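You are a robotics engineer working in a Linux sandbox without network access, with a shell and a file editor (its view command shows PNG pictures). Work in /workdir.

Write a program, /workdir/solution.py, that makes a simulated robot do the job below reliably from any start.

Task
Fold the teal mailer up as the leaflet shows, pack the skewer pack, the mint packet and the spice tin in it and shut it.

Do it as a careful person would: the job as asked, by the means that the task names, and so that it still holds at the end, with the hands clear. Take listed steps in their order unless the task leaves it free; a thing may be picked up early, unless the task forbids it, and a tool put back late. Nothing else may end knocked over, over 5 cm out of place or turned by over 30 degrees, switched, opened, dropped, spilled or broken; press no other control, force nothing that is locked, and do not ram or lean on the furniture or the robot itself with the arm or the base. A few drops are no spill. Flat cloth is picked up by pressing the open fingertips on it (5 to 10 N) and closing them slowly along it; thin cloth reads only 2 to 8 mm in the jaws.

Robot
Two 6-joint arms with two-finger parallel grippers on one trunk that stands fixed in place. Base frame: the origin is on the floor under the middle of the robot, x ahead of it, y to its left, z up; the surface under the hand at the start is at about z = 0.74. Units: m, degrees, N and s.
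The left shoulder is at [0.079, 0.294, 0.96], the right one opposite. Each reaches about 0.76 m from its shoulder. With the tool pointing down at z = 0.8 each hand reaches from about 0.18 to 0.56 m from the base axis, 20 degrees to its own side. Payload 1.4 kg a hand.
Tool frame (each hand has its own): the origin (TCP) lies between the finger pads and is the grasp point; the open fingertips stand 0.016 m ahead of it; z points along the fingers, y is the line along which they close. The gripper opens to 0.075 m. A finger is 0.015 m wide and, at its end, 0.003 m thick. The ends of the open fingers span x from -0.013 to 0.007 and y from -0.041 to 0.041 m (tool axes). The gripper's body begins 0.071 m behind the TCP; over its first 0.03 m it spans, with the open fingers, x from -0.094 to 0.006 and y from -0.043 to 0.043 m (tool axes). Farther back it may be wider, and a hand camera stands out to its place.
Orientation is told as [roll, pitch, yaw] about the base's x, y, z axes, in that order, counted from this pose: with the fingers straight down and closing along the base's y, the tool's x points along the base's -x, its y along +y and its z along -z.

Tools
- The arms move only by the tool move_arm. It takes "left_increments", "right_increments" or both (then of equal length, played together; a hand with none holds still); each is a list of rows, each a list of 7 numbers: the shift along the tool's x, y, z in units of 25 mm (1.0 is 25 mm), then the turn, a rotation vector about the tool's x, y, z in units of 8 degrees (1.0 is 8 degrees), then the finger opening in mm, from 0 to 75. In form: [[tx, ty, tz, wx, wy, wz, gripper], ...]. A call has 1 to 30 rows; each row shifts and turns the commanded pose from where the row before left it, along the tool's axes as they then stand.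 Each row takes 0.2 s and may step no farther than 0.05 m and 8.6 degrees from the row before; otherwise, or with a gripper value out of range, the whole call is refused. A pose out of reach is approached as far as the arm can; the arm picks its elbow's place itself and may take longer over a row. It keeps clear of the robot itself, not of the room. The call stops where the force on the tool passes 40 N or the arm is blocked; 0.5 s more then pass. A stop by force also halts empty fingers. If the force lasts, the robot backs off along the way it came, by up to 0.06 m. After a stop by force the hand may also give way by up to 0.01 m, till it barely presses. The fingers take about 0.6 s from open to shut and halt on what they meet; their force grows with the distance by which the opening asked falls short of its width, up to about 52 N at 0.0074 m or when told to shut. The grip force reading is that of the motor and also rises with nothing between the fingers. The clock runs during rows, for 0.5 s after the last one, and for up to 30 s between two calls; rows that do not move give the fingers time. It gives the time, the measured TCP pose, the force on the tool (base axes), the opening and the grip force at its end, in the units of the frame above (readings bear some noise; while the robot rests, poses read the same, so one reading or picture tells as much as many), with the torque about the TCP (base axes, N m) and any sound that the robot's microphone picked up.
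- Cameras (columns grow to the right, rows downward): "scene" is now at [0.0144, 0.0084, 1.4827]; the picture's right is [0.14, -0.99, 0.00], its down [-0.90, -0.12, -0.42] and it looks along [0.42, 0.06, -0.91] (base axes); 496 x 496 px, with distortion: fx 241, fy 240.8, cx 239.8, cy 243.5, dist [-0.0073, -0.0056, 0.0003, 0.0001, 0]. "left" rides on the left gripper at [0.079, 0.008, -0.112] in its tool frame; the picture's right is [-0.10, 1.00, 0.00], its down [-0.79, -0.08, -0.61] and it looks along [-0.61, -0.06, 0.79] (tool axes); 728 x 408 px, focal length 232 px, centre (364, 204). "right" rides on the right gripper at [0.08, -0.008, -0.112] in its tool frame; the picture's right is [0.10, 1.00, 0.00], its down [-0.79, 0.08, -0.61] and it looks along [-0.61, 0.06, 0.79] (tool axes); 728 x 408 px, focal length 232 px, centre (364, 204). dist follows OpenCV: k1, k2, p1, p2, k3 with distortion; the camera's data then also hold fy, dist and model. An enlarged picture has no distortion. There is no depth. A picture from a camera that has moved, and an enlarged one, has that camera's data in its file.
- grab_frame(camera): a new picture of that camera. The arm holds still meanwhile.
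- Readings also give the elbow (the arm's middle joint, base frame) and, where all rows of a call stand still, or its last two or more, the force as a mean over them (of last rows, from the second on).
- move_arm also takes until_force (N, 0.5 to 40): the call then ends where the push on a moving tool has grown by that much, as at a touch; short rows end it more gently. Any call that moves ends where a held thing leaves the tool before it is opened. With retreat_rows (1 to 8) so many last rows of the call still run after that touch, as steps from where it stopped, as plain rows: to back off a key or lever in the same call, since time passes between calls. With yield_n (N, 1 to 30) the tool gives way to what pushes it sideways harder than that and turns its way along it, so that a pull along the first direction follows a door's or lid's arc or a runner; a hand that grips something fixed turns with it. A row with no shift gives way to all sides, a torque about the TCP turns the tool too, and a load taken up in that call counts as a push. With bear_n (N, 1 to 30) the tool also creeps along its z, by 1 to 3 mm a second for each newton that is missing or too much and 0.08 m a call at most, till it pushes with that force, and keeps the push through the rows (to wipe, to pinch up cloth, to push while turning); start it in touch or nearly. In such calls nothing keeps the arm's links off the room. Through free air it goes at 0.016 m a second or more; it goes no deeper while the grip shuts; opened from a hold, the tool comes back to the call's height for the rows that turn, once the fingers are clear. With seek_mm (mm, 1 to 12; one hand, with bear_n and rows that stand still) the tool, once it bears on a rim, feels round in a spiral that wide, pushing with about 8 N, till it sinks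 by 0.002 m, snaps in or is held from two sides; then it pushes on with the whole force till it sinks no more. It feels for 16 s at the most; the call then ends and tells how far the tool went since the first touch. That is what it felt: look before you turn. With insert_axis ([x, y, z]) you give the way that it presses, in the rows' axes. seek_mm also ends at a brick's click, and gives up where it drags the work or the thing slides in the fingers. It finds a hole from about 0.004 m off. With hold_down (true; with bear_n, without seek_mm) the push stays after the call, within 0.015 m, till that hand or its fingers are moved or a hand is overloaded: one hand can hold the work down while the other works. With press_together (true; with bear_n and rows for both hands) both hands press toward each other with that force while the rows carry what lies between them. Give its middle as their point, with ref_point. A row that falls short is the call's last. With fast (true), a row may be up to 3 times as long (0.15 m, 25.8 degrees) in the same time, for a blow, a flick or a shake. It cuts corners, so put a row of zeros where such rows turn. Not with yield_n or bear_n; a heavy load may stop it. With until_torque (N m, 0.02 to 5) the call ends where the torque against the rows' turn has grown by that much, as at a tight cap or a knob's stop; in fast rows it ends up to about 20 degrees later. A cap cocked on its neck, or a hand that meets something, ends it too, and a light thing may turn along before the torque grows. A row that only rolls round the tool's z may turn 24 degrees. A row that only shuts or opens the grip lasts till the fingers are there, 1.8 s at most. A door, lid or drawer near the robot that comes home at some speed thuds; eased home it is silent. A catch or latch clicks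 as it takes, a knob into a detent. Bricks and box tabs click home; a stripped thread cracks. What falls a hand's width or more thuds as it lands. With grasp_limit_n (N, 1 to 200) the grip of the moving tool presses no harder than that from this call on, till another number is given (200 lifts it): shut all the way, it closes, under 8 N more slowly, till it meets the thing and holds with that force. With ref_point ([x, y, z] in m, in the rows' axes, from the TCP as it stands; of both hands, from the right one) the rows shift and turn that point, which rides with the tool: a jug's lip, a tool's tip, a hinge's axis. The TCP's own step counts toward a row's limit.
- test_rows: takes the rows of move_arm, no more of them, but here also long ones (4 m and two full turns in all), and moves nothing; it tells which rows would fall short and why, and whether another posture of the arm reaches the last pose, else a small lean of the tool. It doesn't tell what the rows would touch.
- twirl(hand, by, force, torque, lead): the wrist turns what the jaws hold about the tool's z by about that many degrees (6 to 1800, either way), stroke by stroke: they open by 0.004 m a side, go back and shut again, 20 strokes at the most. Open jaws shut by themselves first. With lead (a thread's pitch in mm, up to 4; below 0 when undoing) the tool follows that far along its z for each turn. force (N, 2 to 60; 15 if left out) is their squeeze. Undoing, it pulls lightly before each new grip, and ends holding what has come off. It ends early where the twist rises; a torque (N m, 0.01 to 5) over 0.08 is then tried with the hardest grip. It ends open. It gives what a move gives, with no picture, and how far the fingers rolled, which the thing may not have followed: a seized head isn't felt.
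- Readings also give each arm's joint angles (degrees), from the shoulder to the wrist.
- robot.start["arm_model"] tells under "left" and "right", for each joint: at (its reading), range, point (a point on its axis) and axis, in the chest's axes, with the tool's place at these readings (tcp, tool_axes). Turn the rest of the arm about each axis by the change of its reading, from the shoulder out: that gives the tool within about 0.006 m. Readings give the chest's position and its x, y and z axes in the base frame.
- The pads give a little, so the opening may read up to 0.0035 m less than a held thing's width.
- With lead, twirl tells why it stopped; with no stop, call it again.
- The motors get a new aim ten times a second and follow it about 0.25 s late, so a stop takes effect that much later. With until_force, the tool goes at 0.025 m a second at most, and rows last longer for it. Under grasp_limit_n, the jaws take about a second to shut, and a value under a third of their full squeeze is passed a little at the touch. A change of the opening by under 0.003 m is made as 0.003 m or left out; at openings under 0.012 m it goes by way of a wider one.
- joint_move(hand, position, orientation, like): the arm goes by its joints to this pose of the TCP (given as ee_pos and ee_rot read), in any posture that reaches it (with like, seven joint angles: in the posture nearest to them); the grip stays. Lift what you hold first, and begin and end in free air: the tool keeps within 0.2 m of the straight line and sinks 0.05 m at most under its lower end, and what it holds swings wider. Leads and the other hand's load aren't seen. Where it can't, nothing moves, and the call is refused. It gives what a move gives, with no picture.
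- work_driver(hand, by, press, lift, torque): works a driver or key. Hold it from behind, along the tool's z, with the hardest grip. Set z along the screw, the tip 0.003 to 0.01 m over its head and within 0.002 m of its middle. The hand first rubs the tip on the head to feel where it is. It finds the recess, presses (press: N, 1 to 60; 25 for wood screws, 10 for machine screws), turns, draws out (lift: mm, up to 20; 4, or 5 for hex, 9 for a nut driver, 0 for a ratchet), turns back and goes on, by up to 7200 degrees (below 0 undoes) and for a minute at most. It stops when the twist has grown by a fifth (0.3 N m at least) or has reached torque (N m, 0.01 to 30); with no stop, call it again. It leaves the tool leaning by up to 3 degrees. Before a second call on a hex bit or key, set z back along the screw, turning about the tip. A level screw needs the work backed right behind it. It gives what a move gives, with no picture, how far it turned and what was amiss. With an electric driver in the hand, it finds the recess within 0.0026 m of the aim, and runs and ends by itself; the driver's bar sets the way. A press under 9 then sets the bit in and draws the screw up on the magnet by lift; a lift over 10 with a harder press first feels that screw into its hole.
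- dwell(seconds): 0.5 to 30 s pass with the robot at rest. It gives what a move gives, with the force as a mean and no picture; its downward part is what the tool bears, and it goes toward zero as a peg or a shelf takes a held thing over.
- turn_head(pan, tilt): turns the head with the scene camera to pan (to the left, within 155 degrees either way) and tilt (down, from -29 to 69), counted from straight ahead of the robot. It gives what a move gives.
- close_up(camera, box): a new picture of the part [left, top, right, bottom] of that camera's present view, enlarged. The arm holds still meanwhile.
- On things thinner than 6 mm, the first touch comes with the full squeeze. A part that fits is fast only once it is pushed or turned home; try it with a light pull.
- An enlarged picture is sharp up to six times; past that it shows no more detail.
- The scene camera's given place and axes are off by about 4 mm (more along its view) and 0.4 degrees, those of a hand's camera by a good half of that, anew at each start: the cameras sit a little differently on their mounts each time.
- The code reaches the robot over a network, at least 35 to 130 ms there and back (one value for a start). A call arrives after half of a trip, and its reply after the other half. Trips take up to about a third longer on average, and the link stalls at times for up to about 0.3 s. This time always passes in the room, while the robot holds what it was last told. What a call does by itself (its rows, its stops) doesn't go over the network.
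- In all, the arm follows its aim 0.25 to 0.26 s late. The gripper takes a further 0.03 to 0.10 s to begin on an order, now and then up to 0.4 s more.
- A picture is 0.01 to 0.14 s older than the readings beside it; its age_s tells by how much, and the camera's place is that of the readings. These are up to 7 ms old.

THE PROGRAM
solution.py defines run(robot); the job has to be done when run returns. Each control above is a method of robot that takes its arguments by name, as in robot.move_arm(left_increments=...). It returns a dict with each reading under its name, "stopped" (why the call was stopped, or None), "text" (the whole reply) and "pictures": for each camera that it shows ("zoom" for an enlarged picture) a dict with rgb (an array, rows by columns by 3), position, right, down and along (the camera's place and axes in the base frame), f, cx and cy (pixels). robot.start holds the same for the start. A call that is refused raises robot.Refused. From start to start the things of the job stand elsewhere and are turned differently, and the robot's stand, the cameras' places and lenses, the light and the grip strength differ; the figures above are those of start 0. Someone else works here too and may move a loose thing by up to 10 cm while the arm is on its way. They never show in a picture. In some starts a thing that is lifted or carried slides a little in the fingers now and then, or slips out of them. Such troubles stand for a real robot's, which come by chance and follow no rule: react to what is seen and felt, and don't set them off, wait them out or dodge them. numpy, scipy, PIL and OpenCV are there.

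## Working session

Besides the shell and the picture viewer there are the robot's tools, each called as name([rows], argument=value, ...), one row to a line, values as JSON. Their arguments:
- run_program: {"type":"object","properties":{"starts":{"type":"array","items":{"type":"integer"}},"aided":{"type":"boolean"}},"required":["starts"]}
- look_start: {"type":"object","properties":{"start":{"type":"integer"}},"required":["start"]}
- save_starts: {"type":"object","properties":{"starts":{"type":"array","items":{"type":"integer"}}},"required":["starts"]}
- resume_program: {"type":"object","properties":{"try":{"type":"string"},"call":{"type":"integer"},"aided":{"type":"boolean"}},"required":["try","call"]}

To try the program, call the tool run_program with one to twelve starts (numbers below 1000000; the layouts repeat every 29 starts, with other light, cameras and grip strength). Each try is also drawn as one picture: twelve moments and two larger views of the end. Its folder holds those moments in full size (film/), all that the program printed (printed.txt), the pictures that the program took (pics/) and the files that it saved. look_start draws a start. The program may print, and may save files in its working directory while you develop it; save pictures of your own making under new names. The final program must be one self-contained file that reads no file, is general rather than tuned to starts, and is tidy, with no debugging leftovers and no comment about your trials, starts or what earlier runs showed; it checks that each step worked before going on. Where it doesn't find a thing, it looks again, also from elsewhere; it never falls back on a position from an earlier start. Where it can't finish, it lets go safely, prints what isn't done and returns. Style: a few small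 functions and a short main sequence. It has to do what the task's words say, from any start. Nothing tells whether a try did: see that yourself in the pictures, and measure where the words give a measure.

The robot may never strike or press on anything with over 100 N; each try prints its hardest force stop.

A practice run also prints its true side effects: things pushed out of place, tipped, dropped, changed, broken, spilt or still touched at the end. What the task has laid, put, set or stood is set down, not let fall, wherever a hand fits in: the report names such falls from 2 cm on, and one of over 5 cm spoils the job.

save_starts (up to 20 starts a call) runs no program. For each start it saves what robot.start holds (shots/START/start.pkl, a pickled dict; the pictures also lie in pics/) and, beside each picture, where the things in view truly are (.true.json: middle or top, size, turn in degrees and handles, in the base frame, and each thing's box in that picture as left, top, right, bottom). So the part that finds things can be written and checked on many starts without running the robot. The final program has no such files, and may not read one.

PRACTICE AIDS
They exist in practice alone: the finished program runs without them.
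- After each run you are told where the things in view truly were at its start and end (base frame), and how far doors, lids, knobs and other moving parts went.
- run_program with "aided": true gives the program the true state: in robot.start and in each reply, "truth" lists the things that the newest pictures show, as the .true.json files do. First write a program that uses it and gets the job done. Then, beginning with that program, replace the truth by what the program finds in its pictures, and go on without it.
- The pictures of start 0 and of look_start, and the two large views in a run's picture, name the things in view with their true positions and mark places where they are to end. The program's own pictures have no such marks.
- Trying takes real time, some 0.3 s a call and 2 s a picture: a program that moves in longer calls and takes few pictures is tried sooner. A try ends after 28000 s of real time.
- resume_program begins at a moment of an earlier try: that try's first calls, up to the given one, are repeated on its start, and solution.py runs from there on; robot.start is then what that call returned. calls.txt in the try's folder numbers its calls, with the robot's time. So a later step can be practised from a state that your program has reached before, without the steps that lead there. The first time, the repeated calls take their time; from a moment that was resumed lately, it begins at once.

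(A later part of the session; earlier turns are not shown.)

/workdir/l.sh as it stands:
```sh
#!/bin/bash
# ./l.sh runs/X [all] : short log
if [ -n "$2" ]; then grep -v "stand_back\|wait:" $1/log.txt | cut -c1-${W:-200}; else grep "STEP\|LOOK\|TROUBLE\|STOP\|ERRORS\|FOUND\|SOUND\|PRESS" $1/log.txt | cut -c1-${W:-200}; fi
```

```bash
cd /workdir; cat src/8_pack.py src/9_run.py
```

```text
# ---------------------------------------------------------------- packing and shutting

def gripping(point, heading, cant=0):
    """The pose that holds a flat thing by its long sides, canted about its length."""
    point = np.asarray(point, float)
    return hinged(point, np.radians(cant) * level(heading)) @ tool(point, *leaning(heading, 20, 0))


def bed_of(name):
    """The height in the mailer of what one of the goods is laid on."""
    return CARD + sum(GOODS[other][2] for other in list(GOODS)[:list(GOODS).index(name)])


def over_bed(job, arm, name, u, v, height):
    """The grip on one of the goods over the mailer, canted so that the wrist clears the lid."""
    return gripping(job.box.point((u, v, bed_of(name) + 5 + height)), job.box.place[2] - 81 * arm.side, 8 * arm.side)


def take(arm, name, pose, width):
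    arm.reach(shifted(pose, 22 * UP), width=width)
    arm.reach(pose, step=6)
    arm.grip(0, 20)
    arm.fetched = pose
    expect(abs(arm.opening - GOODS[name][1]) < 5, f'the fingers missed the {name}')


def set_down(job, arm, name):
    above, v = 96 - bed_of(name), -3.5 * arm.side  # a thing comes to lie a little toward the arm
    arm.reach(over_bed(job, arm, name, 0, v, 10), step=10)
    expect(abs(arm.opening - GOODS[name][1]) < 5, f'the {name} has slipped')
    arm.go(over_bed(job, arm, name, 0, v, -1), push=-UP, step=3)
    arm.fetched = None
    arm.grip(GOODS[name][1] + 9)
    arm.go(over_bed(job, arm, name, 0, v, above), over_bed(job, arm, name, -15, 230 * arm.side, above + 20), step=25)
    job.stand_back()


def lies_in_box(job, name):
    """The (u, v) and the heading with which one of the goods lies in the mailer, or None."""
    box = job.look()
    for place in find_good(job.zoom(box.corners('base'), 12), name, bed_of(name)):
        spot = box.local([*place[:2], TABLE])[:2]
        if (np.abs(spot) < [45, 70]).all():
            return np.array([*spot, place[2] - box.place[2]])


def off_grip(job, arm, name):
    """How much farther a carried thing's leading end stands out of the grip than half its length."""
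    length, _, thickness = GOODS[name]
    ahead, heading = np.arange(length), level(bearing(arm.pose[:3, 2]))
    points = carry(arm.pose, TIP) + (thickness - 5) * UP + np.outer(ahead, heading)
    view = job.zoom(points, 25)
    return ahead[sample(patches_of(view, name), view.pixels(points)) > 0.5].max(initial=0) - length / 2


def fetch(job, name):
    """Carry one of the goods low over the table, then over a side wall into the mailer."""
    arm = park(job, name, stencil([job.box.point([(-150, -180, 0), (-150, 180, 0), (150, 180, 0), (150, -180, 0)])]))
    place, above = job.goods[name], 96 - bed_of(name)
    natural = outward(arm, place)[1] - 15 * arm.side
    start = np.array([*place[:2], TABLE + 5, natural + wrapped(place[2] - natural, 180)])
    end = np.array([*job.box.point((-15, 225 * arm.side, 42)), job.box.place[2] - 81 * arm.side])
    pick, arm.width = gripping(start[:3], start[3]), 75
    arm.play(arm.swing(arm.solve(shifted(pick, 80 * UP), NEUTRAL)))
    take(arm, name, pick, 75)
    arm.go(*(gripping(row[:3], row[3]) for row in np.linspace(start + [0, 0, 34, 0], end, 4)), step=25, turn=6)
    expect(abs(arm.opening - GOODS[name][1]) < 5 and abs(off_grip(job, arm, name)) < 14, f'the {name} has slipped')
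    job.look()
    arm.go(*(over_bed(job, arm, name, u, v * arm.side, above) for u, v in ((-15, 205), (-8, 60), (0, 0))), step=25, turn=6)
    set_down(job, arm, name)


def regrasp(job, name, spot):
    """Take one of the goods up in the mailer, with the hand that it is turned for, and lay it in the middle."""
    arm = min(job.arms, key=lambda arm: abs(wrapped(spot[2] + 81 * arm.side, 180)))
    turn = np.radians(np.clip(wrapped(spot[2] + 81 * arm.side, 180), -12, 12))
    pose, arm.width = over_bed(job, arm, name, *spot[:2], 1), min(GOODS[name][1] + 26, 73)
    arm.play(arm.swing(arm.solve(over_bed(job, arm, name, -15, 230 * arm.side, 110), NEUTRAL)))
    arm.go(over_bed(job, arm, name, *spot[:2], 96 - bed_of(name)))
    take(arm, name, hinged(carry(pose, TIP), turn * UP) @ pose, arm.width)
    set_down(job, arm, name)


def pack(job, name):
    """Lay one of the goods lengthwise in the middle of the mailer, on those before it."""
    job.stand_back()
    spot = lies_in_box(job, name)
    if (np.abs(job.box.place - HOME) > [25, 40, 8]).any():
        centre(job)
    if spot is None:
        fetch(job, name)
    else:
        regrasp(job, name, spot)


def check_packed(job, name):
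    spot = lies_in_box(job, name)
    expect(spot is not None, f'the {name} is not in the mailer')
    job.goods.pop(name, None)
    job.unpacked = [other for other in job.unpacked if other != name]
    expect(abs(spot[0]) < 12 and abs(spot[1]) < min(85 - GOODS[name][0] / 2, 20), f'the {name} does not lie in the middle')


def hold_down(job):
    """Bear on the top of the left wall with two fingertips, clear of the lid's way at first."""
    pose = job.box.hand((-29, 101, 73), (-90, 48, 180), TIP + [-7, 0, 0])
    job.left.go(shifted(drawn_back(pose, 80), 20 * UP), width=40)
    job.left.press(pose, 11)


def let_up(job):
    job.left.ease()
    job.left.go(*(shifted(job.left.goal, job.box.way(way)) for way in ([0, 8, 14], [0, 90, 75])), step=20)


def tuck_grip(box, side):
    return box.pinching('tuck', (294, 62 * side), -108 * side, -side)


def take_tuck(job, arm):
    pose = tuck_grip(job.box, arm.side)
    arm.go(drawn_back(pose, 75), width=32)
    arm.reach(drawn_back(pose, 40), pose, step=15)
    arm.pinch('tuck flap')


def fold_tuck(job):
    get_ready(job)
    hold_down(job)
    box, arm = job.look({'lid': 4, 'tuck': 4}), job.right

    def aim(tuck, lid, back, down):
        return tuck_grip(box.bent({'tuck': tuck, 'lid': lid}), arm.side), 0, box.way([back, 0, -down])

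    take_tuck(job, arm)
    start, over = box.angles['tuck'], (124, -20, 1, 5)
    arm.follow([(start, box.angles['lid'], 0, 0), (start + 30, 0, 1, 2), over], aim, [5, 3, 2, 2], burst=6)
    job.wait(6)
    arm.follow([over, (66, 1, 0, 0)], aim, 6)
    arm.let_go(80, 32)
    let_up(job)
    job.stand_by()


def check_tuck(job):
    expect(job.guess({'tuck': 14, 'lid': 4}, [(70,), (40,), (10,)]).angles['tuck'] > 58, 'the tuck flap has not stayed bent')


WING = [(-10, 188, -80, 62, -90, 0), (15, 188, -77, 61, -92, 3), (90, 188, -68, 60, -100, 4), (130, 188, -55, 58, -110, 3)]


def wing_angle(job, side):
    return job.guess({('wing', side): 14, 'lid': 4}, [(90,), (50,), (10,)]).angles['wing', side]


def fold_wing(job, side):
    """A wing has to stand nearly square to pass between the wall and the goods, so it is bent further by steps."""
    arm, holder = job.hands(side)
    get_ready(job)
    take_tuck(job, holder)
    holder.play(holder.stay(-6 * UP))
    job.look()
    furthest = 147
    for _ in range(3):
        push_flap(job, arm, ('wing', side), 134, [*WING, (furthest, 188, -47, 60, -110, 3)])
        short = 89 - wing_angle(job, side)
        if not 3 < short < 15:
            break
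        furthest += 1.5 * short
    holder.let_go(80, 32)


def check_wing(job, side):
    expect(wing_angle(job, side) > 83, 'a wing has not stayed in')


def lead_tuck_in(job, arm):
    """Squeeze the lid and its tuck flap to a wedge between the fingers, and bring it over to pass behind the front wall."""
    hold_down(job)
    box = job.look()

    def aim(lid, tuck, tilt, width, back, down):
        point = box.local(box.bent({'lid': lid, 'tuck': tuck}).point((294, -15, 0), 'tuck'))
        return box.hand(point, (0, tilt, -90), finger(width / 2)), width, box.way([back, 0, -down])

    lid, tuck = box.angles['lid'], box.angles['tuck']
    first, bent = (lid - 4, tuck - 4, max(10, 46 - lid), 60, 0, 0), (max(lid, 16), 124, 10, 54, 2, 3.5)
    start = aim(*first)[0]
    arm.go(shifted(start, box.way([-30, -150, 30])), shifted(start, box.way([-20, 0, 30])), width=60)
    arm.reach(start)
    arm.glide([first, (max(lid, 10), 102, 28, 60, 1, 3), bent], aim)
    arm.insist(2, 0.7)
    wedge = (bent[0] + 2, 126, 10, 34, 0.5, 2)
    arm.glide([bent, wedge], aim)
    let_up(job)
    keys = [(32, 126, 14, 34, 0.5, 2), (45, 126, 25, 34, 0, 2), (58, 121, 34, 35, 0, 2), (67, 114, 40, 39, 0, 2)]
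    arm.glide([wedge, *(key for key in keys if key[0] > wedge[0])], aim)


def shut_lid(job):
    get_ready(job)
    arm = job.right

    def on_lid(lid, width):
        point = job.box.local(job.box.bent({'lid': lid}).point((226, -8, 0), 'lid'))
        return job.box.hand(point, (0, 30, -90), finger(-width / 2))

    if job.look().angles['lid'] < 66:
        lead_tuck_in(job, arm)
    else:
        arm.go(shifted(on_lid(60, 48), job.box.way([0, -150, 30])), on_lid(60, 48), width=48)
    for lid, width, force in ((74, 48, 2), (80, 60, 3), (88, 66, 4), (90, 66, 8), (90, 66, 14)):
        arm.go(on_lid(lid, width), width=width, push=-force * UP, step=4)
    job.wait(10)
    arm.lift(90)


def lid_from_the_side(view, box):
    """The mailer with its lid at the angle that best fits the teal that shows above the right wall."""
    points = box.point(list(product(range(-45, 20, 8), [-92], range(72, 170, 2))))
    teal, eye = sample(view.teal, view.pixels(points)) > 0.5, view.camera[:3, 3]
    return max((box.bent({'lid': angle}) for angle in range(92)), key=lambda box: (np.isfinite(box.first_hit(eye, points)) == teal).sum())


def check_lid(job):
    """From above, a lid ajar looks much like a shut one, so a hand's camera looks at it from the side."""
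    job.stand_by()
    job.right.reach(job.box.hand((-20, -190, 80), (80, 57, 0)), width=75)
    job.box = lid_from_the_side(job.from_hand(job.right), job.box)
    job.stand_by()
    job.stand_back()
    box = job.guess({'tuck': 8, 'lid': 1}, [(90,), (65,)])
    expect(box.angles['lid'] > 86 and box.angles['tuck'] > 78, 'the lid is not shut')


# ---------------------------------------------------------------- the job

def for_both_sides(what, act, check):
    return [(what.format(word), partial(act, side=side), partial(check, side=side)) for word, side in (('left', 1), ('right', -1))]


STEPS = [('find the blank', survey, None),
         ('calibrate the arms', calibrate_arms, None),
         ('make room', make_room, None),
         ('fold the front wall', fold_front_wall, check_front_wall),
         ('fold the back wall', fold_back_wall, check_back_wall),
         ('centre the mailer', centre, None),
         *for_both_sides('fold the {} ears', fold_ears, check_ears),
         ('square the walls up', square_up, check_square),
         *for_both_sides('lock the {} wall', fold_side_wall, check_side_wall),
         *((f'pack the {name}', partial(pack, name=name), partial(check_packed, name=name)) for name in GOODS),
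         ('fold the tuck flap', fold_tuck, check_tuck),
         *for_both_sides('fold the {} wing', fold_wing, check_wing),
         ('shut the lid', shut_lid, check_lid)]
TRIES = 5


def put_back(arm):
    """Set what a hand still carries down where it was taken."""
    pose, arm.fetched = arm.fetched, None
    if pose is not None and arm.opening > 20:
        arm.go(*(shifted(stage, (TABLE + 120 - stage[2, 3]) * UP) for stage in (arm.goal, pose)), step=25, turn=6)
        arm.press(pose, 1)


def retreat(job):
    """Let go of whatever the hands touch and take them away, last the one that holds the mailer down."""
    for arm in sorted(job.arms, key=lambda arm: -arm.push[2] * (arm.width == 0)):
        with suppress(Trouble):
            put_back(arm)
        with suppress(Trouble):
            arm.ease()
            arm.grip(min(75, arm.opening + 14))
            arm.go(drawn_back(arm.goal, 40), step=20)
        with suppress(Trouble):
            arm.lift(70)
    with suppress(Trouble):
        job.stand_back()


def attempt(job, action):
    try:
        action(job)
        return True
    except Trouble as trouble:
        print(trouble)
        retreat(job)
        return False


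def carry_out(job, act, check):
    """Try a step until it is done. Where it has a check, that alone tells, and what it sees guides the next try."""
    for _ in range(TRIES):
        acted = attempt(job, act)
        if attempt(job, check) if check else acted:
            return True
    return False


def run(robot):
    job = Job(robot)
    for number, (_, act, check) in enumerate(STEPS):
        if not carry_out(job, act, check):
            print('Not done:', ', '.join(step[0] for step in STEPS[number:]))
            return
    print('The mailer is folded, packed and shut.')
```

```bash
cd /workdir; cat src/2_arms.py src/5_job.py
```

```text
# ---------------------------------------------------------------- arms

JOINTS = [0, 1, 3, 4, 5, 6]
FRICTION = np.radians([[0.32, 1.0, 0.65, 1.2, 0.9, 0.9], [-0.52, -1.2, -1.15, -1.0, -1.1, -1.2]])  # lag, either way
STIFFNESS = np.array([80e3, 80e3, 80e3, 10e3, 10e3, 10e3])  # N mm a radian
NEUTRAL = np.radians([0, 10, 90, 70, 90, 0])


class Arm:
    """One soft arm. It truly stands off its readings by `errors` (six joint angles and a shift). It is led by its
    joints: the order runs ahead of the aim by the joints' friction and by the give that makes the wanted push.

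    A route is a list of (joints, opening, push)."""

    def __init__(self, rig, name):
        self.rig, self.name, self.side = rig, name, 1 if name == 'left' else -1
        model, chest = rig.reply['arm_model'][name], 1000 * np.array(rig.reply['chest position'])
        self.zero, self.limits = np.radians(model['at'])[JOINTS], np.radians(model['range'])[JOINTS].T
        self.pivots = 1000 * np.array(model['point'])[JOINTS] + chest
        self.axes = np.array([axis / np.linalg.norm(axis) for axis in np.array(model['axis'])[JOINTS]])
        self.tool = frame(1000 * np.array(model['tcp']) + chest, turning(turn_of(np.array(model['tool_axes']).T)))
        self.errors, self.friction, self.width = np.zeros(9), FRICTION.copy(), self.opening
        self.mount, self.fetched = None, None  # the camera's pose on the hand; where the thing in the hand was taken
        self.reset(rig.reply)

    def reset(self, reply):
        axes = Rotation.from_euler('xyz', reply[self.name + '_ee_rot'], degrees=True).as_matrix() * [-1, 1, -1]
        self.order = frame(1000 * np.array(reply[self.name + '_ee_pos']), axes)
        self.aim, self.sent, self.push = self.joints, self.joints, NONE
        self.drift, self.extra = np.zeros(6), np.zeros(6)

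    @property
    def joints(self):
        return np.radians(self.rig.reply[self.name + '_joint angles'])[JOINTS]

    @property
    def opening(self):
        return 1000 * self.rig.reply[self.name + '_width']

    @property
    def pose(self):
        return self.truly(self.joints, self.errors)

    @property
    def goal(self):
        return self.truly(self.aim, self.errors)

    def bounds(self, margin):
        """The joints' ranges, which both the readings and the true angles have to keep."""
        return np.array([np.maximum(self.limits[0], self.limits[0] - self.errors[:6]) + np.radians(margin),
                         np.minimum(self.limits[1], self.limits[1] - self.errors[:6]) - np.radians(margin)])

    def off(self, joints):
        """How far the fingertips are from where these joints would put them."""
        return np.linalg.norm(carry(self.pose, TIP) - carry(self.truly(joints, self.errors), TIP))

    def truly(self, joints, errors):
        return shifted(self.forward(joints + errors[:6])[0], errors[6:])

    def forward(self, joints, point=NONE):
        """The tool's pose, and the Jacobian of one of its points."""
        link, axes, pivots = np.eye(4), [], []
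        for axis, pivot, angle in zip(self.axes, self.pivots, joints - self.zero):
            axes.append(link[:3, :3] @ axis)
            pivots.append(carry(link, pivot))
            link = link @ hinged(pivot, axis * angle)
        pose = link @ self.tool
        return pose, np.hstack([np.cross(axes, carry(pose, point) - pivots), axes]).T

    def solve(self, pose, joints, slack=25):
        """Joints that put the fingertips where `pose` has them, with the hand turned at most `slack` off it."""
        low, high = self.bounds(3)
        joints, weight = np.clip(joints, low, high), np.array([1, 1, 1, 10, 10, 10])
        for damping in np.r_[np.full(25, 0.1), np.geomspace(0.1, 3000, 35)]:
            now, jacobian = self.forward(joints + self.errors[:6], TIP)
            miss = np.r_[carry(pose, TIP) - carry(now, TIP) - self.errors[6:], turn_of(pose[:3, :3] @ now[:3, :3].T)]
            jacobian *= weight[:, None]
            for _ in range(2):
                step = np.linalg.solve(jacobian.T @ jacobian + damping * np.eye(6), jacobian.T @ (miss * weight))
                jacobian[:, ((joints <= low) & (step < 0)) | ((joints >= high) & (step > 0))] = 0
            if np.abs(step).max() < 1e-4:
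                break
            joints = np.clip(joints + step * min(1, 0.2 / np.abs(step).max()), low, high)
        expect(np.linalg.norm(miss[:3]) < 1 and np.linalg.norm(miss[3:]) < np.radians(slack), 'a pose is out of reach')
        return joints

    def rows(self, joints, width, push):
        """Take up a new aim; gives the pose to order for it."""
        self.drift = np.clip(self.drift + (joints - self.aim) / np.radians(0.05), -1, 1)
        self.aim, self.width, self.push = joints, width, push
        lead = np.where(self.drift > 0, self.friction[0], -self.friction[1]) * self.drift
        give = self.forward(joints)[1][:3].T @ push / STIFFNESS
        self.sent = np.clip(joints + lead + give + self.extra, *self.bounds(0.75))
        return self.forward(self.sent)[0]

    def route(self, *poses, width=None, push=NONE, step=40, turn=8):
        last, joints, route = self.goal, self.aim, []
        self.extra = np.zeros(6)
        for pose in poses:
            for between in line(last, pose, step, turn):
                joints = self.solve(between, joints)
                route.append((joints, self.width if width is None else width, push))
            last = pose
        return route

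    def swing(self, joints):
        """A route by the joints, for long ways through free air."""
        self.extra = np.zeros(6)
        count = int(np.abs(joints - self.aim).max() / 0.12) + 2
        return [(between, self.width, NONE) for between in np.linspace(self.aim, joints, count)[1:]]

    def stay(self, push=None, width=None, rows=1):
        """A route that only changes the push or the opening."""
        return [(self.aim, self.width if width is None else width, self.push if push is None else push)] * rows

    def play(self, route):
        self.rig.play({self: route})

    def go(self, *poses, **how):
        self.play(self.route(*poses, **how))

    def reach(self, *poses, step=25, **how):
        """Go, and work off what friction leaves of the way."""
        before = self.joints
        self.go(*poses, step=step, turn=6, **how)
        for correction in range(7):
            short, moved, before = self.aim - self.joints, self.joints - before, self.joints
            for j in np.flatnonzero((np.abs(self.drift) == 1) & (np.maximum(moved * self.drift, short * self.drift) > 0.002)):
                way = int(self.drift[j] < 0)
                self.friction[way, j] = FRICTION[way, j] + np.clip(self.sent[j] - before[j] - FRICTION[way, j], -0.025, 0.025)
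            shift, vector = step_between(self.pose, self.goal)
            if np.linalg.norm(shift) < 1.2 + 0.3 * correction and np.linalg.norm(vector) < 0.014 + 0.003 * correction:
                break
            self.drift = np.where(np.abs(short) > 0.0015, np.sign(short), self.drift)
            self.play(self.stay())

    def lean_in(self, gain):
        self.extra = np.clip(self.extra + gain * (self.aim - self.joints), -0.1, 0.1)

    def insist(self, times=3, gain=0.9, rows=1):
        """Lean harder where a load keeps the hand from its aim."""
        for _ in range(times):
            self.lean_in(gain)
            self.play(self.stay(rows=rows))

    def press(self, pose, force, gap=14):
        """Come down gently on a pose, and bear on it."""
        self.reach(shifted(pose, gap * UP), step=20)
        self.play(self.route(pose, step=4) + [(self.solve(pose, self.aim), self.width, -n * UP) for n in (1, 2, 3, force)])

    def ease(self):
        self.extra = np.zeros(6)
        self.play(self.stay(self.push / 2) + self.stay(NONE))

    def lift(self, height=100):
        self.ease()
        self.go(shifted(self.goal, height * UP))

    def pinch(self, what, push=NONE):
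        self.play(self.stay(push, 0, rows=4))
        expect(1 < self.opening < 10, f'the fingers missed the {what}')

    def grip(self, width, limit=200):
        self.width = width
        self.rig.in_place('move_arm', grasp_limit_n=limit, **{self.name + '_increments': [[0] * 6 + [width]] * 3})

    def let_go(self, back=60, width=40):
        self.ease()
        self.play(self.stay(width=width, rows=2))
        self.go(drawn_back(self.goal, back), step=20)

    def follow(self, keys, aim, steps, burst=30, gain=0):
        """Move through key rows of numbers; aim(*row) gives (pose, opening, push) for any row between them."""
        route, joints, keys = [], self.aim, np.array(keys, float)
        for a, b in zip(keys, keys[1:]):
            for row in np.linspace(a, b, int((np.abs(b - a) / steps).max()) + 2)[1:]:
                pose, width, push = aim(*row)
                joints = self.solve(pose, joints)
                route.append((joints, width, push))
        self.extra = np.zeros(6)
        for i in range(0, len(route), burst):
            self.play(route[i:i + burst])
            self.lean_in(gain)

    def glide(self, keys, aim):
        """Follow the keys in six rows from each to the next."""
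        for pair in zip(keys, keys[1:]):
            self.follow(pair, aim, np.abs(np.subtract(*pair)) / 5.5 + 1e-3)


class Rig:
    """Both arms, and the robot's latest reply."""

    def __init__(self, robot):
        self.robot, self.reply, self.clicks = robot, robot.start, 0
        self.left, self.right = self.arms = Arm(self, 'left'), Arm(self, 'right')

    def hands(self, side):
        """The hand of that side, and the other one."""
        return self.arms[::side]

    def call(self, control, **arguments):
        try:
            reply = getattr(self.robot, control)(**arguments)
        except self.robot.Refused as refusal:
            raise Trouble(f'{control} was refused: {refusal}') from refusal
        self.clicks += str(reply.get('heard')).count('click')
        return reply

    def move(self, control, **arguments):
        self.reply = self.call(control, **arguments)
        return self.reply

    def in_place(self, control, **arguments):
        if self.move(control, **arguments)['stopped']:
            self.relax()

    def wait(self, seconds):
        self.in_place('dwell', seconds=seconds)

    def play(self, routes, patience=3):
        """Play routes of one or both arms together. They go on after a stop that leaves them on their course."""
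        rows, source = {arm: [] for arm in routes}, []
        for i in range(max(map(len, routes.values()))):
            orders = {arm: arm.rows(*route[min(i, len(route) - 1)]) for arm, route in routes.items()}
            count = max(len(line(arm.order, order, 48, 8.4)) for arm, order in orders.items())
            source += [i] * count
            for arm, order in orders.items():
                for pose in line(arm.order, order, 48, 8.4, count):
                    shift, vector = step_between(arm.order, pose)
                    rows[arm].append([*(shift / 25).tolist(), *(np.degrees(vector) / 8).tolist(), min(float(arm.width), 75.0)])
                    arm.order = pose
        for first in range(0, len(source), 30):
            reply = self.move('move_arm', **{arm.name + '_increments': rows[arm][first:first + 30] for arm in rows})
            stop = reply['stopped'] or ', '.join(key for key in reply if 'reach' in key)
            if stop:
                self.relax(routes)
                row = re.search(r'row (\d+)', stop)
                done = source[min(first + (int(row[1]) if row else 30), len(source)) - 1]
                rest = {arm: route[done:] or route[-1:] for arm, route in routes.items()}
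                jolted = re.search('force|reach', stop) and all(arm.off(route[0][0]) < 25 for arm, route in rest.items())
                expect(patience and (jolted or 'left the tool' in stop), f'the arm stopped: {stop}')
                self.play(rest, patience - 1)
                return

    def relax(self, stopped=()):
        """Order both arms to where they are; one that only held something down then bears on it again."""
        holding = {arm: arm.stay() for arm in self.arms if arm not in stopped and arm.push.any()}
        for arm in self.arms:
            reply = self.reply
            with suppress(Trouble):
                self.move('joint_move', hand=arm.name, position=reply[arm.name + '_ee_pos'],
                          orientation=reply[arm.name + '_ee_rot'], like=reply[arm.name + '_joint angles'])
            arm.reset(reply)
        if holding:
            self.play(holding)



# ---------------------------------------------------------------- looking

LOOKS = [((300, 170, 200), (-20, 5, 0)), ((420, 150, 140), (-60, 25, 30)), ((410, 150, 140), (-90, 15, 0)),
         ((450, 220, 140), (0, 35, 0)), ((500, 150, 140), (-45, 45, -60)), ((420, 190, 140), (-65, 50, -90)),
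         ((340, 150, 140), (-85, 50, -60)), ((430, 240, 110), (-90, 8, -90)), ((320, 190, 160), (-20, 15, -70)),
         ((330, 200, 140), (-40, 10, 75)), ((540, 200, 150), (-30, 40, 0)), ((480, 130, 110), (-80, 44, -20))]


class Job(Rig):
    """The rig, and what it has last seen of the table, the mailer and the goods."""

    def __init__(self, robot):
        super().__init__(robot)
        self.box, self.goods, self.unpacked = None, {}, list(GOODS)
        self.scene, self.eye, self.table, self.edge = None, None, None, None

    def picture(self, camera):
        return View(self.call('grab_frame', camera=camera)['pictures'][camera])

    def zoom(self, points, margin):
        """A close-up of the scene round some points, with a margin in pixels."""
        pixels = self.scene.pixels(np.reshape(points, (-1, 3)))
        window = np.clip([pixels.min(0) - margin, pixels.max(0) + margin], 0, self.scene.size).astype(int)
        view = View(self.call('close_up', camera='scene', box=window.ravel().tolist())['pictures']['zoom'])
        view.camera = view.camera @ self.eye
        return view

    def overview(self):
        return self.zoom([(x, y, TABLE) for x in (200, 800) for y in (-620, 620)], 0)

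    def close_view(self):
        return self.zoom(np.vstack([self.box.corners(name) for name in PANELS]), 15)

    def look(self, loose=(), guesses=({},)):
        """Find the mailer anew. Panels may be `loose` by so many degrees about their angles in the best of the guesses."""
        loose = {**{name: 2 for name, angle in self.box.angles.items() if angle}, **dict(loose)}
        for attempt in range(4):
            view, before = self.overview() if attempt == 2 else self.close_view(), self.box
            turns = range(-30, 31, 6) if attempt < 2 else range(0, 360, 6)
            self.box = max((find_mailer(view, before.bent(guess), loose, turns) for guess in guesses), key=partial(likeness, view))
            if np.linalg.norm(self.box.place[:2] - before.place[:2]) < 30 and share_seen(view, self.box) > 0.35:
                return self.box
        raise Trouble('the mailer is not to be made out')

    def guess(self, loose, states):
        """Look, trying rows of angles for the loose panels."""
        return self.look(loose, [dict(zip(loose, state)) for state in states])

    def stand_back(self):
        """Swing both arms out of the scene camera's sight."""
        self.play({arm: arm.swing(np.radians([-68, 5, 100, 75, 90, 0])) for arm in self.arms})

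    def stand_by(self):
        """Both hands to their waiting places beside the mailer."""
        self.play({arm: arm.route(self.box.hand((-40, 215 * arm.side, 140), sided(arm.side, -60, 42, -75)), width=0) for arm in self.arms})

    def find(self, name):
        """Where one of the goods lies on the table: seen close, else in the whole scene, else by a hand's camera."""
        def views():
            if name in self.goods:
                yield self.zoom([*self.goods[name][:2], TABLE], 50)
            yield self.overview()
            self.stand_back()
            yield self.overview()
            for arm in self.arms:
                arm.go(tool(np.array([330, 380 * arm.side, 960]), *leaning(0, 0, 0)))
                yield self.from_hand(arm)
                self.stand_back()

        table = cv2.dilate(np.uint8(self.table), np.ones((21, 21)))
        for view in views():
            for place in find_good(view, name):
                if (table & stencil([outline_of(name, place)])).any():
                    self.goods[name] = place
                    return place
        self.goods.pop(name, None)
        raise Trouble(f'the {name} is not to be found')

    def from_hand(self, arm):
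        self.wait(0.5)
        view = self.picture(arm.name)
        view.camera = arm.pose @ arm.mount
        return view


def survey(job):
    """Find the flat blank and the table, and with the blank's known size the scene camera's true distance."""
    job.call('turn_head', pan=0, tilt=61)
    job.stand_back()
    job.scene, job.eye = job.picture('scene'), np.eye(4)
    job.box = find_mailer(job.overview(), Mailer([450, 0, 0]), {}, range(0, 360, 6))
    job.look()
    view = job.close_view()
    given = view.camera

    def state(numbers):
        view.camera = given @ nudge([0, 0, numbers[3], 0, 0, 0])
        return job.box.moved(numbers[:3])

    numbers = align(view, state, [*job.box.place, 0], [5, 5, 1, 6], (3, 2, 2))[0]
    job.box, job.eye = state(numbers), np.linalg.inv(given) @ view.camera
    job.table, job.edge = table_top(job.overview(), job.box)


def calibrate_arms(job):
    """Look at the blank with both hands' cameras from many poses, to learn where the hands truly are."""
    box, shots = job.look(), {arm: [] for arm in job.arms}
    for (x, y, height), lean in LOOKS:
        job.play({arm: arm.route(tool(np.array([x, arm.side * y, TABLE + height]), *leaning(*sided(arm.side, *lean))), width=75)
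                  for arm in job.arms})
        job.wait(1)
        for arm in job.arms:
            shots[arm].append((arm.joints, job.picture(arm.name)))
    job.stand_back()
    expect(np.abs(job.look().place - box.place).max() < 2, 'the blank has been moved')
    for arm in job.arms:
        calibrate(arm, box, shots[arm])
```

```bash
cd /workdir; cat src/3_mailer.py; cat dev/lid.py; cat sl.sh; grep -a OFFGRIP runs/097*/log.txt | cut -c1-160
```

```text
# ---------------------------------------------------------------- the mailer

CARD = 3.0


class Panel:
    """A stiff part of the blank: its corners (u, v) when flat, and the crease on which it hangs from its parent."""

    def __init__(self, parent, crease, corners):
        self.parent, self.corners = parent, np.array(corners, float)
        self.pivot = np.array([*crease, CARD / 2])
        self.axis = np.cross([*np.sign(self.corners.mean(0) - crease) * (self.pivot[:2] != 0), 0], UP)
        self.rim, self.outward = outline(self.corners)
        normals = np.unique(self.outward.round(6), axis=0)
        self.sides = np.c_[normals, -(self.corners @ normals.T).max(0)]

    def covers(self, points):
        return (points[:, :2] @ self.sides[:, :2].T + self.sides[:, 2]).max(1) <= 0


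def outline(corners, spacing=3.0):
    """Points along a convex polygon, and their outward normals."""
    points, normals = [], []
    for a, b in zip(corners, np.roll(corners, -1, 0)):
        length = np.linalg.norm(b - a)
        count = int(length / spacing) + 1
        normal = np.array([b[1] - a[1], a[0] - b[0]]) / length
        points += list(a + np.outer(np.arange(count) + 0.5, b - a) / count)
        normals += [normal * np.sign(normal @ (a - corners.mean(0)))] * count
    return np.array(points), np.array(normals)


def lay_out_blank():
    def mirrored(half):
        return half + [(u, -v) for u, v in half[::-1]]

    panels = {
        'base': Panel('table', (61.5, 0), mirrored([(-61.5, 103), (61.5, 103)])),
        'front': Panel('base', (-61.5, 0), mirrored([(-131.5, 100), (-61.5, 100)])),
        'back': Panel('base', (61.5, 0), mirrored([(61.5, 100), (131.5, 100)])),
        'lid': Panel('back', (131.5, 0), mirrored([(131.5, 91.5), (252, 91.5)])),
        'tuck': Panel('lid', (252, 0), mirrored([(252, 87.5), (300, 87.5), (310, 83), (316, 76), (318, 67)]))}
    wing = [(135, 91.5), (138, 103), (142, 112), (149, 122), (160, 135), (175, 146.5), (187, 153.5), (224, 153.5), (247, 91.5)]
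    for side in (1, -1):
        for name, parent, corners in (
                ('front ear', 'front', [(-64, 100), (-129.5, 100), (-128, 132), (-113, 157), (-64, 157)]),
                ('back ear', 'back', [(64, 100), (129.5, 100), (128, 132), (113, 157), (64, 157)]),
                ('wing', 'lid', wing),
                ('outer', 'base', [(-63, 103), (-63, 174), (63, 174), (63, 103)]),
                ('top', ('outer', side), [(-59, 174), (-59, 181), (59, 181), (59, 174)]),
                ('inner', ('top', side), [(-58.5, 181), (-56, 249), (56, 249), (58.5, 181)])):
            panels[name, side] = Panel(parent, (0, side * corners[0][1]), [(u, side * v) for u, v in corners])
    for panel in panels.values():
        panel.creased = np.any([other.covers(panel.rim + panel.outward) for other in panels.values()], 0)
    base = panels['base']
    for mirror in product((1, -1), repeat=2):
        rim, outward = outline(np.array([(20, 93.5), (46, 93.5), (46, 99.5), (20, 99.5)]) * mirror)  # a slot
        base.rim, base.outward = np.r_[base.rim, rim], np.r_[base.outward, -outward]
        base.creased = np.r_[base.creased, np.zeros(len(rim), bool)]
    return panels


PANELS = lay_out_blank()


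def both(name, value):
    return {(name, 1): value, (name, -1): value}


class Mailer:
    """Where the mailer stands (x, y, heading of u) and how far each panel is folded."""

    def __init__(self, place, angles=None):
        self.place, self.angles = np.array(place, float), angles or dict.fromkeys(PANELS, 0.0)
        self.frames = {'table': frame([*place[:2], TABLE], turning(np.radians(place[2]) * UP))}

    def bent(self, angles):
        return Mailer(self.place, {**self.angles, **angles})

    def moved(self, place):
        return Mailer(place, self.angles)

    def frame(self, name):
        if name not in self.frames:
            panel = PANELS[name]
            self.frames[name] = self.frame(panel.parent) @ hinged(panel.pivot, np.radians(self.angles[name]) * panel.axis)
        return self.frames[name]

    def point(self, point, name='table'):
        """A point of the flat blank, as the named panel carries it."""
        return carry(self.frame(name), point)

    def way(self, direction, name='table'):
        return self.frame(name)[:3, :3] @ np.array(direction, float)

    def local(self, point):
        return seen_from(self.frames['table'], point)

    def tool(self, point, along, camera, tip=TIP, name='table'):
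        return self.frame(name) @ tool(np.array(point, float), along, camera, tip)

    def hand(self, point, lean, tip=TIP):
        return self.tool(point, *leaning(*lean), tip)

    def pinching(self, name, point, heading, side=-1):
        """The pose with the fingertips on both faces of a panel; `heading` is the fingers' way in the flat blank."""
        return self.tool((*point, CARD / 2), level(heading), level(heading + 90 * side), name=name)

    def behind(self, name, point, lean, gap):
        """The pose with the shut fingertips `gap` off a point of a panel's outer face."""
        axes = self.hand(NONE, lean)[:3, :3]
        thickness = np.abs(self.way(UP, name) @ axes) @ [6, 3, 0]
        return tool(self.point((*point, -gap - thickness), name), axes[:, 2], axes[:, 0])

    def astride(self, side, point, tilt, lean, tip=TIP):
        """The pose with the jaws across a side wall; the fingers `tilt` toward the base and `lean` toward the lid."""
        inward, ahead = np.array([0, -side * sin(tilt), -cos(tilt)]), level(0)
        return self.tool(point, cos(lean) * inward + sin(lean) * ahead, sin(lean) * inward - cos(lean) * ahead, tip)

    def corners(self, name):
        flat = PANELS[name].corners
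        return self.point(np.c_[flat, np.full(len(flat), CARD / 2)], name)

    def first_hit(self, eye, points):
        """How far along the way from the eye to each point the first panel lies (1 at the point)."""
        first = np.full(len(points), np.inf)
        for name, panel in PANELS.items():
            start, ends = seen_from(self.frame(name), eye), seen_from(self.frame(name), points)
            share = (start[2] - CARD / 2) / (start[2] - ends[:, 2] + 1e-9)
            hit = panel.covers(start + share[:, None] * (ends - start)) & (share > 0)
            first[hit] = np.minimum(first, share)[hit]
        return first

    def rims(self, eye, inset=0.0, along=0.0):
        """Points along the panels' rims, on the faces that look toward the eye."""
        points = []
        for name, panel in PANELS.items():
            face = CARD * (seen_from(self.frame(name), eye)[2] > CARD / 2)
            rim = panel.rim + panel.outward @ [[-inset, along], [-along, -inset]]
            points.append(self.point(np.c_[rim, np.full(len(rim), face)], name))
        return np.vstack(points)

    def rims_in_sight(self, eye):
        """Which rim points show: cut edges that nothing hides, and creases against the table."""
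        creased = np.concatenate([panel.creased for panel in PANELS.values()])
        shown = self.first_hit(eye, self.rims(eye, 1.0)) > 0.996
        shown[creased & shown] = np.isinf(self.first_hit(eye, self.rims(eye, -4.0)[creased & shown]))
        return shown

import sys, glob, re
for d in sorted(sum((glob.glob(p) for p in sys.argv[1:]), []), key=lambda s:(s[:8], int(re.search(r'start(\d+)', s)[1]))):
    try: L = open(d + '/log.txt', errors='ignore').read().split('\n')
    except Exception: continue
    st = {}; out = []; on = False; x0 = None
    for l in L:
        if '|' in l:
            for k, v in re.findall(r'(\w+)=(-?\d+)', l.split('|')[-1]): st[k] = int(v)
        if 'STEP 17' in l: on = True
        if not on: continue
        if 'lead_tuck_in' in l.split(' R ')[0][:30] and 'reach' not in l and 'follow' not in l:
            x0 = st['x']; out.append(f"\n   [l{st['lid']} t{st['tuck']} W{st['lW']}/{st['rW']} x{x0}]")
        if ' follow' in l[:16]:
            e = re.search(r' e(-?\d+),(-?\d+),(-?\d+)', l)
            out.append(f"{st['lid']}/{st['tuck']}({st['x'] - x0:+d};{e[1]},{e[3]})")
        if ' lift' in l[:14]: out.append(f"=> {st['lid']}/{st['tuck']}")
    if out: print(d[5:], ' '.join(out).replace('\n   ', '', 1))
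#!/bin/bash
# ./sl.sh runs/X from_time to_time : compact log slice
./l.sh $1 all | awk -v a=$2 -v b=$3 '{t=$1+0; if(t>0)T=t; if(T>=a&&T<=b)print}' | grep -v "reach:263\|relax:\|retreat" | sed -E 's/^ +//; s/:[0-9]+<[a-zA-Z_]+:[0-9]+//; s/STOP stopped in (row [0-9]+) \([a-z]+ hand\): (.{22}).*/STOP \2/' | cut -c1-${W:-135}
runs/097_start1/log.txt:OFFGRIP skewer pack -41.0 3 call 
runs/097_start1/log.txt:OFFGRIP mint packet -47.5 -3 call 
runs/097_start1/log.txt:OFFGRIP spice tin -42.5 -5 call 
runs/097_start12/log.txt:OFFGRIP skewer pack 0.0 -1 call 
runs/097_start12/log.txt:OFFGRIP mint packet -47.5 -2 call 
runs/097_start12/log.txt:OFFGRIP spice tin -42.5 -3 call 
runs/097_start18/log.txt:OFFGRIP skewer pack -14.0 -2 call 
runs/097_start18/log.txt:OFFGRIP mint packet 1.5 1 call 
runs/097_start18/log.txt:OFFGRIP spice tin -42.5 -3 call 
runs/097_start19/log.txt:OFFGRIP skewer pack -6.0 -9 call 
runs/097_start19/log.txt:OFFGRIP mint packet -3.5 -6 call 
runs/097_start19/log.txt:OFFGRIP spice tin -3.5 -3 call 
runs/097_start2/log.txt:OFFGRIP skewer pack -2.0 -4 call 
runs/097_start2/log.txt:OFFGRIP mint packet -4.5 -1 call 
runs/097_start2/log.txt:OFFGRIP spice tin -42.5 -1 call 
runs/097_start20/log.txt:OFFGRIP skewer pack -6.0 -6 call 
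runs/097_start20/log.txt:OFFGRIP mint packet -13.5 -9 call 
runs/097_start20/log.txt:OFFGRIP spice tin -3.5 -2 call 
runs/097_start5/log.txt:OFFGRIP skewer pack -1.0 -2 call 
runs/097_start5/log.txt:OFFGRIP mint packet -4.5 -5 call 
runs/097_start5/log.txt:OFFGRIP spice tin -42.5 -8 call 
runs/097_start9/log.txt:OFFGRIP skewer pack -2.0 -5 call 
runs/097_start9/log.txt:OFFGRIP mint packet -4.5 -2 call 
runs/097_start9/log.txt:OFFGRIP spice tin -42.5 -7 call 
```

```bash
cd /workdir; python3 dev/lid.py 'runs/097*' | cut -c1-400; cat dev/hooks.py; for s in 18 20 9 5 1 2; do grep -a "STEP 17 " runs/097_start$s/log.txt | head -2; done
```

```text
097_start1 [l2 t61 W90/89 x427] 
   [l2 t61 W90/89 x427] 8/101(+0;4,1) 8/126(+0;9,5) 
   [l8 t126 W90/89 x427] 
   [l8 t126 W90/89 x427] 10/135(+0;10,0) 10/135(-3;5,1) 17/135(-5;14,11) 30/135(-5;10,15) 48/129(-5;4,14) 63/120(-5;0,6) => 91/89
097_start2 [l1 t59 W86/94 x428] 
   [l1 t59 W86/94 x428] 7/106(+0;3,1) 7/131(+0;13,8) 
   [l7 t131 W86/94 x428] 
   [l7 t131 W86/94 x428] 7/140(+0;8,-3) 16/140(+0;14,8) 31/137(+0;9,11) 47/134(+0;5,12) 61/125(+0;2,6) => 91/89
097_start5 [l2 t63 W88/92 x432] 
   [l2 t63 W88/92 x432] 9/107(+0;4,0) 9/126(+0;12,10) 
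   [l7 t128 W88/92 x432] 
   [l7 t128 W88/92 x432] 10/137(+0;10,0) 10/137(+0;8,-1) 17/137(-4;14,10) 32/134(-4;8,14) 51/129(-4;1,12) 67/118(-1;-2,2) => 91/89
097_start9 [l-1 t64 W89/89 x441] 
   [l-1 t64 W89/89 x441] 7/103(+0;2,1) 5/127(+0;10,6) 
   [l5 t125 W89/89 x441] 
   [l5 t125 W89/89 x441] 10/141(+0;9,-6) 15/141(-6;13,5) 27/141(-8;11,11) 43/138(-8;7,14) 54/133(-8;6,10) => 34/85 => 34/85 => 34/85 => 34/85 => 34/85 => 34/85 => 34/85 => 34/83 => 34/83 => 34/83 => 34/83 => 51/68 => 51/68 => 51/68 => 51/68 => 53/68 => 53/68 => 53/68 => 53/68
097_start12 [l0 t63 W89/90 x439] 
   [l0 t63 W89/90 x439] 9/106(+0;1,-1) 7/125(+0;10,11) 
   [l7 t130 W89/90 x441] 
   [l7 t130 W89/90 x441] 9/137(+0;7,-1) 16/137(-2;14,9) 29/135(-2;11,13) 46/131(-2;6,15) 59/123(-2;2,10) => 91/89
097_start18 [l1 t67 W89/87 x429] 
   [l1 t67 W89/87 x429] 10/103(+0;4,4) 6/127(+0;6,1) 
   [l6 t125 W89/87 x429] 
   [l6 t125 W89/87 x429] 12/141(+0;12,-2) 18/141(-6;16,11) 36/138(-6;8,13) 58/132(-6;0,9) 70/125(-6;0,4) => 38/84 => 38/84 => 38/84 
   [l38 t84 W89/89 x417] 
   [l38 t84 W89/89 x417] 44/94(+0;-12,-9) 40/124(+0;0,-5) 
   [l40 t122 W89/89 x417] 
   [l40 t122 W89/89 x417] 43/141(+0;8,-1) 50/139(-13;-6,-2) 61/139(-13;-2,4) 69/131(-13;-1,3) => 31/96 => 30/33 => 32/49 => 32/49 => 31/49 => 50/49 => 50/49 => 50/49 => 50/49 => 50/49 => 50/49 => 50/49 => 50/49 => 50/49 => 50/49
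097_start19 [l0 t60 W88/92 x430] 
   [l0 t60 W88/92 x430] 10/105(+0;3,2) 6/127(+0;4,-1) 
   [l6 t127 W88/92 x430] 
   [l6 t127 W88/92 x430] 10/139(+0;11,0) 16/141(-5;16,11) 30/139(-5;11,16) 49/136(-5;6,14) 63/127(-5;3,7) => 35/89 => 35/84 => 35/84 => 37/85 => 37/85 => 37/85 => 37/85 => 53/67 => 53/67 => 53/67 => 53/67 => 54/67 => 54/67 => 54/67 => 54/67 => 54/67 => 54/67 => 54/67 => 54/67
097_start20 [l1 t60 W88/94 x439] 
   [l1 t60 W88/94 x439] 9/102(+0;2,0) 5/128(+0;9,1) 
   [l5 t124 W88/94 x439] 
   [l5 t127 W88/94 x439] 9/139(+0;8,-4) 14/139(-14;8,8) 26/139(-14;7,14) 41/139(-14;4,15) 56/137(-14;4,7) => 28/94 => 28/56 => 33/60 => 31/60 => 31/62 => 31/62 => 31/62 => 31/62 => 31/62 => 31/62 => 31/62 => 31/62 => 31/62 => 31/62 => 31/62 => 31/62 => 31/62 => 31/62 => 31/62


# ---------------------------------------------------------------- DEV HOOKS
import pickle, sys, zlib, base64, time
CK = ''
np.set_printoptions(precision=1, suppress=True, linewidth=200)
NAMES = {'front wall': 'front', 'back wall': 'back', 'lid': 'lid', 'tuck flap': 'tuck'}
for _w, _s in (('left', 1), ('right', -1)):
    for _a, _b in (('front ear',) * 2, ('back ear',) * 2, ('outer wall', 'outer'), ('wall top', 'top'), ('inner wall', 'inner'), ('lid wing', 'wing')): NAMES[f'{_w} {_a}'] = (_b, _s)
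def _short(n): return n if isinstance(n, str) else 'rl'[n[1] > 0] + ''.join(w[0] for w in n[0].split()).upper()
def log(*a):
    with open('log.txt', 'a') as f: print(*a, file=f)
SEEN = {}; TR = {}; JLOG = False
def _ints(v): return ','.join(str(round(a)) for a in v)
def _truth(r):
    T = {t['name'].replace('teal mailer ', ''): t for t in r.get('truth', [])}; now = {_short(n): T[k]['now'] for k, n in NAMES.items() if k in T}
    if 'teal mailer' in T: m = T['teal mailer']; now.update(x=m['centre'][0] * 1000, y=m['centre'][1] * 1000, yaw=wrapped(m['yaw'] + 90), base=m['tilt'])
    for k in GOODS:
        if k in T: now.update({k[:2] + c: 1000 * v for c, v in zip('xyz', T[k]['centre'])}); now[k[:2] + 'w'] = T[k]['yaw']; now[k[:2] + 't'] = T[k]['tilt']
    TR.update(now); new = {k: round(v) for k, v in now.items() if abs(SEEN.get(k, 0) - round(v)) > 1}; SEEN.update(new)
    return ' '.join(f'{k}={v}' for k, v in new.items())
def _where():
    f = sys._getframe(2); out = []
    while f and f.f_code.co_name != 'carry_out':
        if f.f_code.co_name not in ('play', '_logplay', 'go', 'move', '<lambda>', '_carry', 'attempt', 'guess'): out.append(f'{f.f_code.co_name}:{f.f_lineno}')
        f = f.f_back
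    return '<'.join(out[:2])
_move = Rig.move
def _logmove(g, control, **kw):
    r = _move(g, control, **kw); s = ''
    for a in g.arms:
        if a.name + '_increments' in kw and getattr(g, 'box', None):
            at = lambda P: g.box.local(carry(P, TIP))
            s += f" {a.name[0].upper()} p{_ints(at(a.pose))} e{_ints(at(a.pose) - at(a.goal))} w{a.opening:.0f} F{_ints(r[a.name + '_wrist_force'])}"
            if a.off(a.aim) > (12 if _where().startswith('reach') else 24) or JLOG: s += f" q{_ints(np.degrees(a.joints))} sent{_ints(np.degrees(a.sent))}"
    snd = f"SOUND {r['heard']}" if r.get('heard') else ''
    log(f"  {r['time_s']:.0f} {_where()}{s} | {_truth(r)} {snd} {'STOP ' + r['stopped'][:150] if r.get('stopped') else ''}".rstrip()); return r
Rig.move = _logmove
_call = Rig.call
def _logcall(g, control, **kw):
    r = _call(g, control, **kw); g.last = r; return r
Rig.call = _logcall
_jlook = Job.look
def _loglook(job, *a, **k):
    prior = (job.box.place, job.box.angles)
    try: return _jlook(job, *a, **k)
    finally:
        t = _truth(job.last); b = job.box
        if 'truth' in job.last and any(prior[1].values()):
            p = job.last['pictures']['zoom']; pickle.dump(dict(pic={**p, 'rgb': cv2.imencode('.png', p['rgb'])[1]}, eye=job.eye, prior=prior, args=(a, k), true=dict(TR), got=(b.place, b.angles), where=_where()), open(f"look_{job.reply['time_s']:04.0f}.pkl", 'wb'))
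        log(f"{job.reply['time_s']:.0f} LOOK {_where()} {b.place}" + (f" d{_ints(b.place - [TR['x'], TR['y'], TR['yaw']])} " if 'x' in TR else ' ') + ' '.join(f'{_short(n)}={v:.0f}' + (f'({TR[_short(n)]:.0f})' if abs(TR.get(_short(n), v) - v) > 2.5 else '') for n, v in b.angles.items() if abs(v) > 2.5 or abs(TR.get(_short(n), 0)) > 2.5), '|', t)
Job.look = _loglook
_jfind = Job.find
def _logfind(job, name):
    old = job.goods.get(name, np.zeros(3)); p = _jfind(job, name)
    if np.abs(old - p)[:2].max() > 3: log(f"{job.reply['time_s']:.0f} FOUND {name} {p}")
    return p
Job.find = _logfind
_expect = expect
def expect(c, what):
    if not c: log('TROUBLE', what, _where())
    _expect(c, what)
def save(job, name):
    sc = {k: getattr(job.scene, k) for k in ('camera', 'focal', 'centre', 'size')}
    pickle.dump(dict(i=job.index, t=job.reply['time_s'], start={k: v for k, v in job.first.items() if k not in ('pictures', 'truth')}, arms=[{k: v for k, v in a.__dict__.items() if k != 'rig'} for a in job.arms], scene=sc,
        box=(job.box.place, job.box.angles), job={k: v for k, v in job.__dict__.items() if k not in ('robot', 'reply', 'left', 'right', 'arms', 'scene', 'box', 'first', 'last')}), open(f'ck_{name}.pkl', 'wb'))
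_carry = carry_out; STOP = 99
def carry_out(job, step, check):
    i = [s[1] for s in STEPS].index(step)
    if i < FIRST: return True
    if i >= STOP: return False
    job.index = i
    if job.scene is not None: save(job, i)
    log(f"{job.reply['time_s']:.0f} STEP {i} {STEPS[i][0]}")
    ok = _carry(job, step, check)
    if i == 1: log('ERRORS', *[f'{np.degrees(a.errors[:6])} {a.errors[6:]}' for a in job.arms], 'edge', job.edge)
    return ok
_init = Job.__init__; FIRST = 0
def _resume(job, robot):
    global FIRST
    ck = pickle.loads(zlib.decompress(base64.b64decode(CK))) if CK else None
    if not ck: _init(job, robot); job.first = robot.start; return
    class Old: start = ck['start']
    _init(job, Old); job.robot, job.reply, job.first, FIRST = robot, robot.start, ck['start'], ck['i']; job.__dict__.update(ck['job']); job.box = Mailer(*ck['box'])
    job.scene = View.__new__(View); job.scene.__dict__.update(ck['scene'])
    for a, d in zip(job.arms, ck['arms']): a.__dict__.update(d)
Job.__init__ = _resume
1312 STEP 17 shut the lid
1463 STEP 17 shut the lid
1124 STEP 17 shut the lid
1465 STEP 17 shut the lid
1118 STEP 17 shut the lid
1183 STEP 17 shut the lid
```

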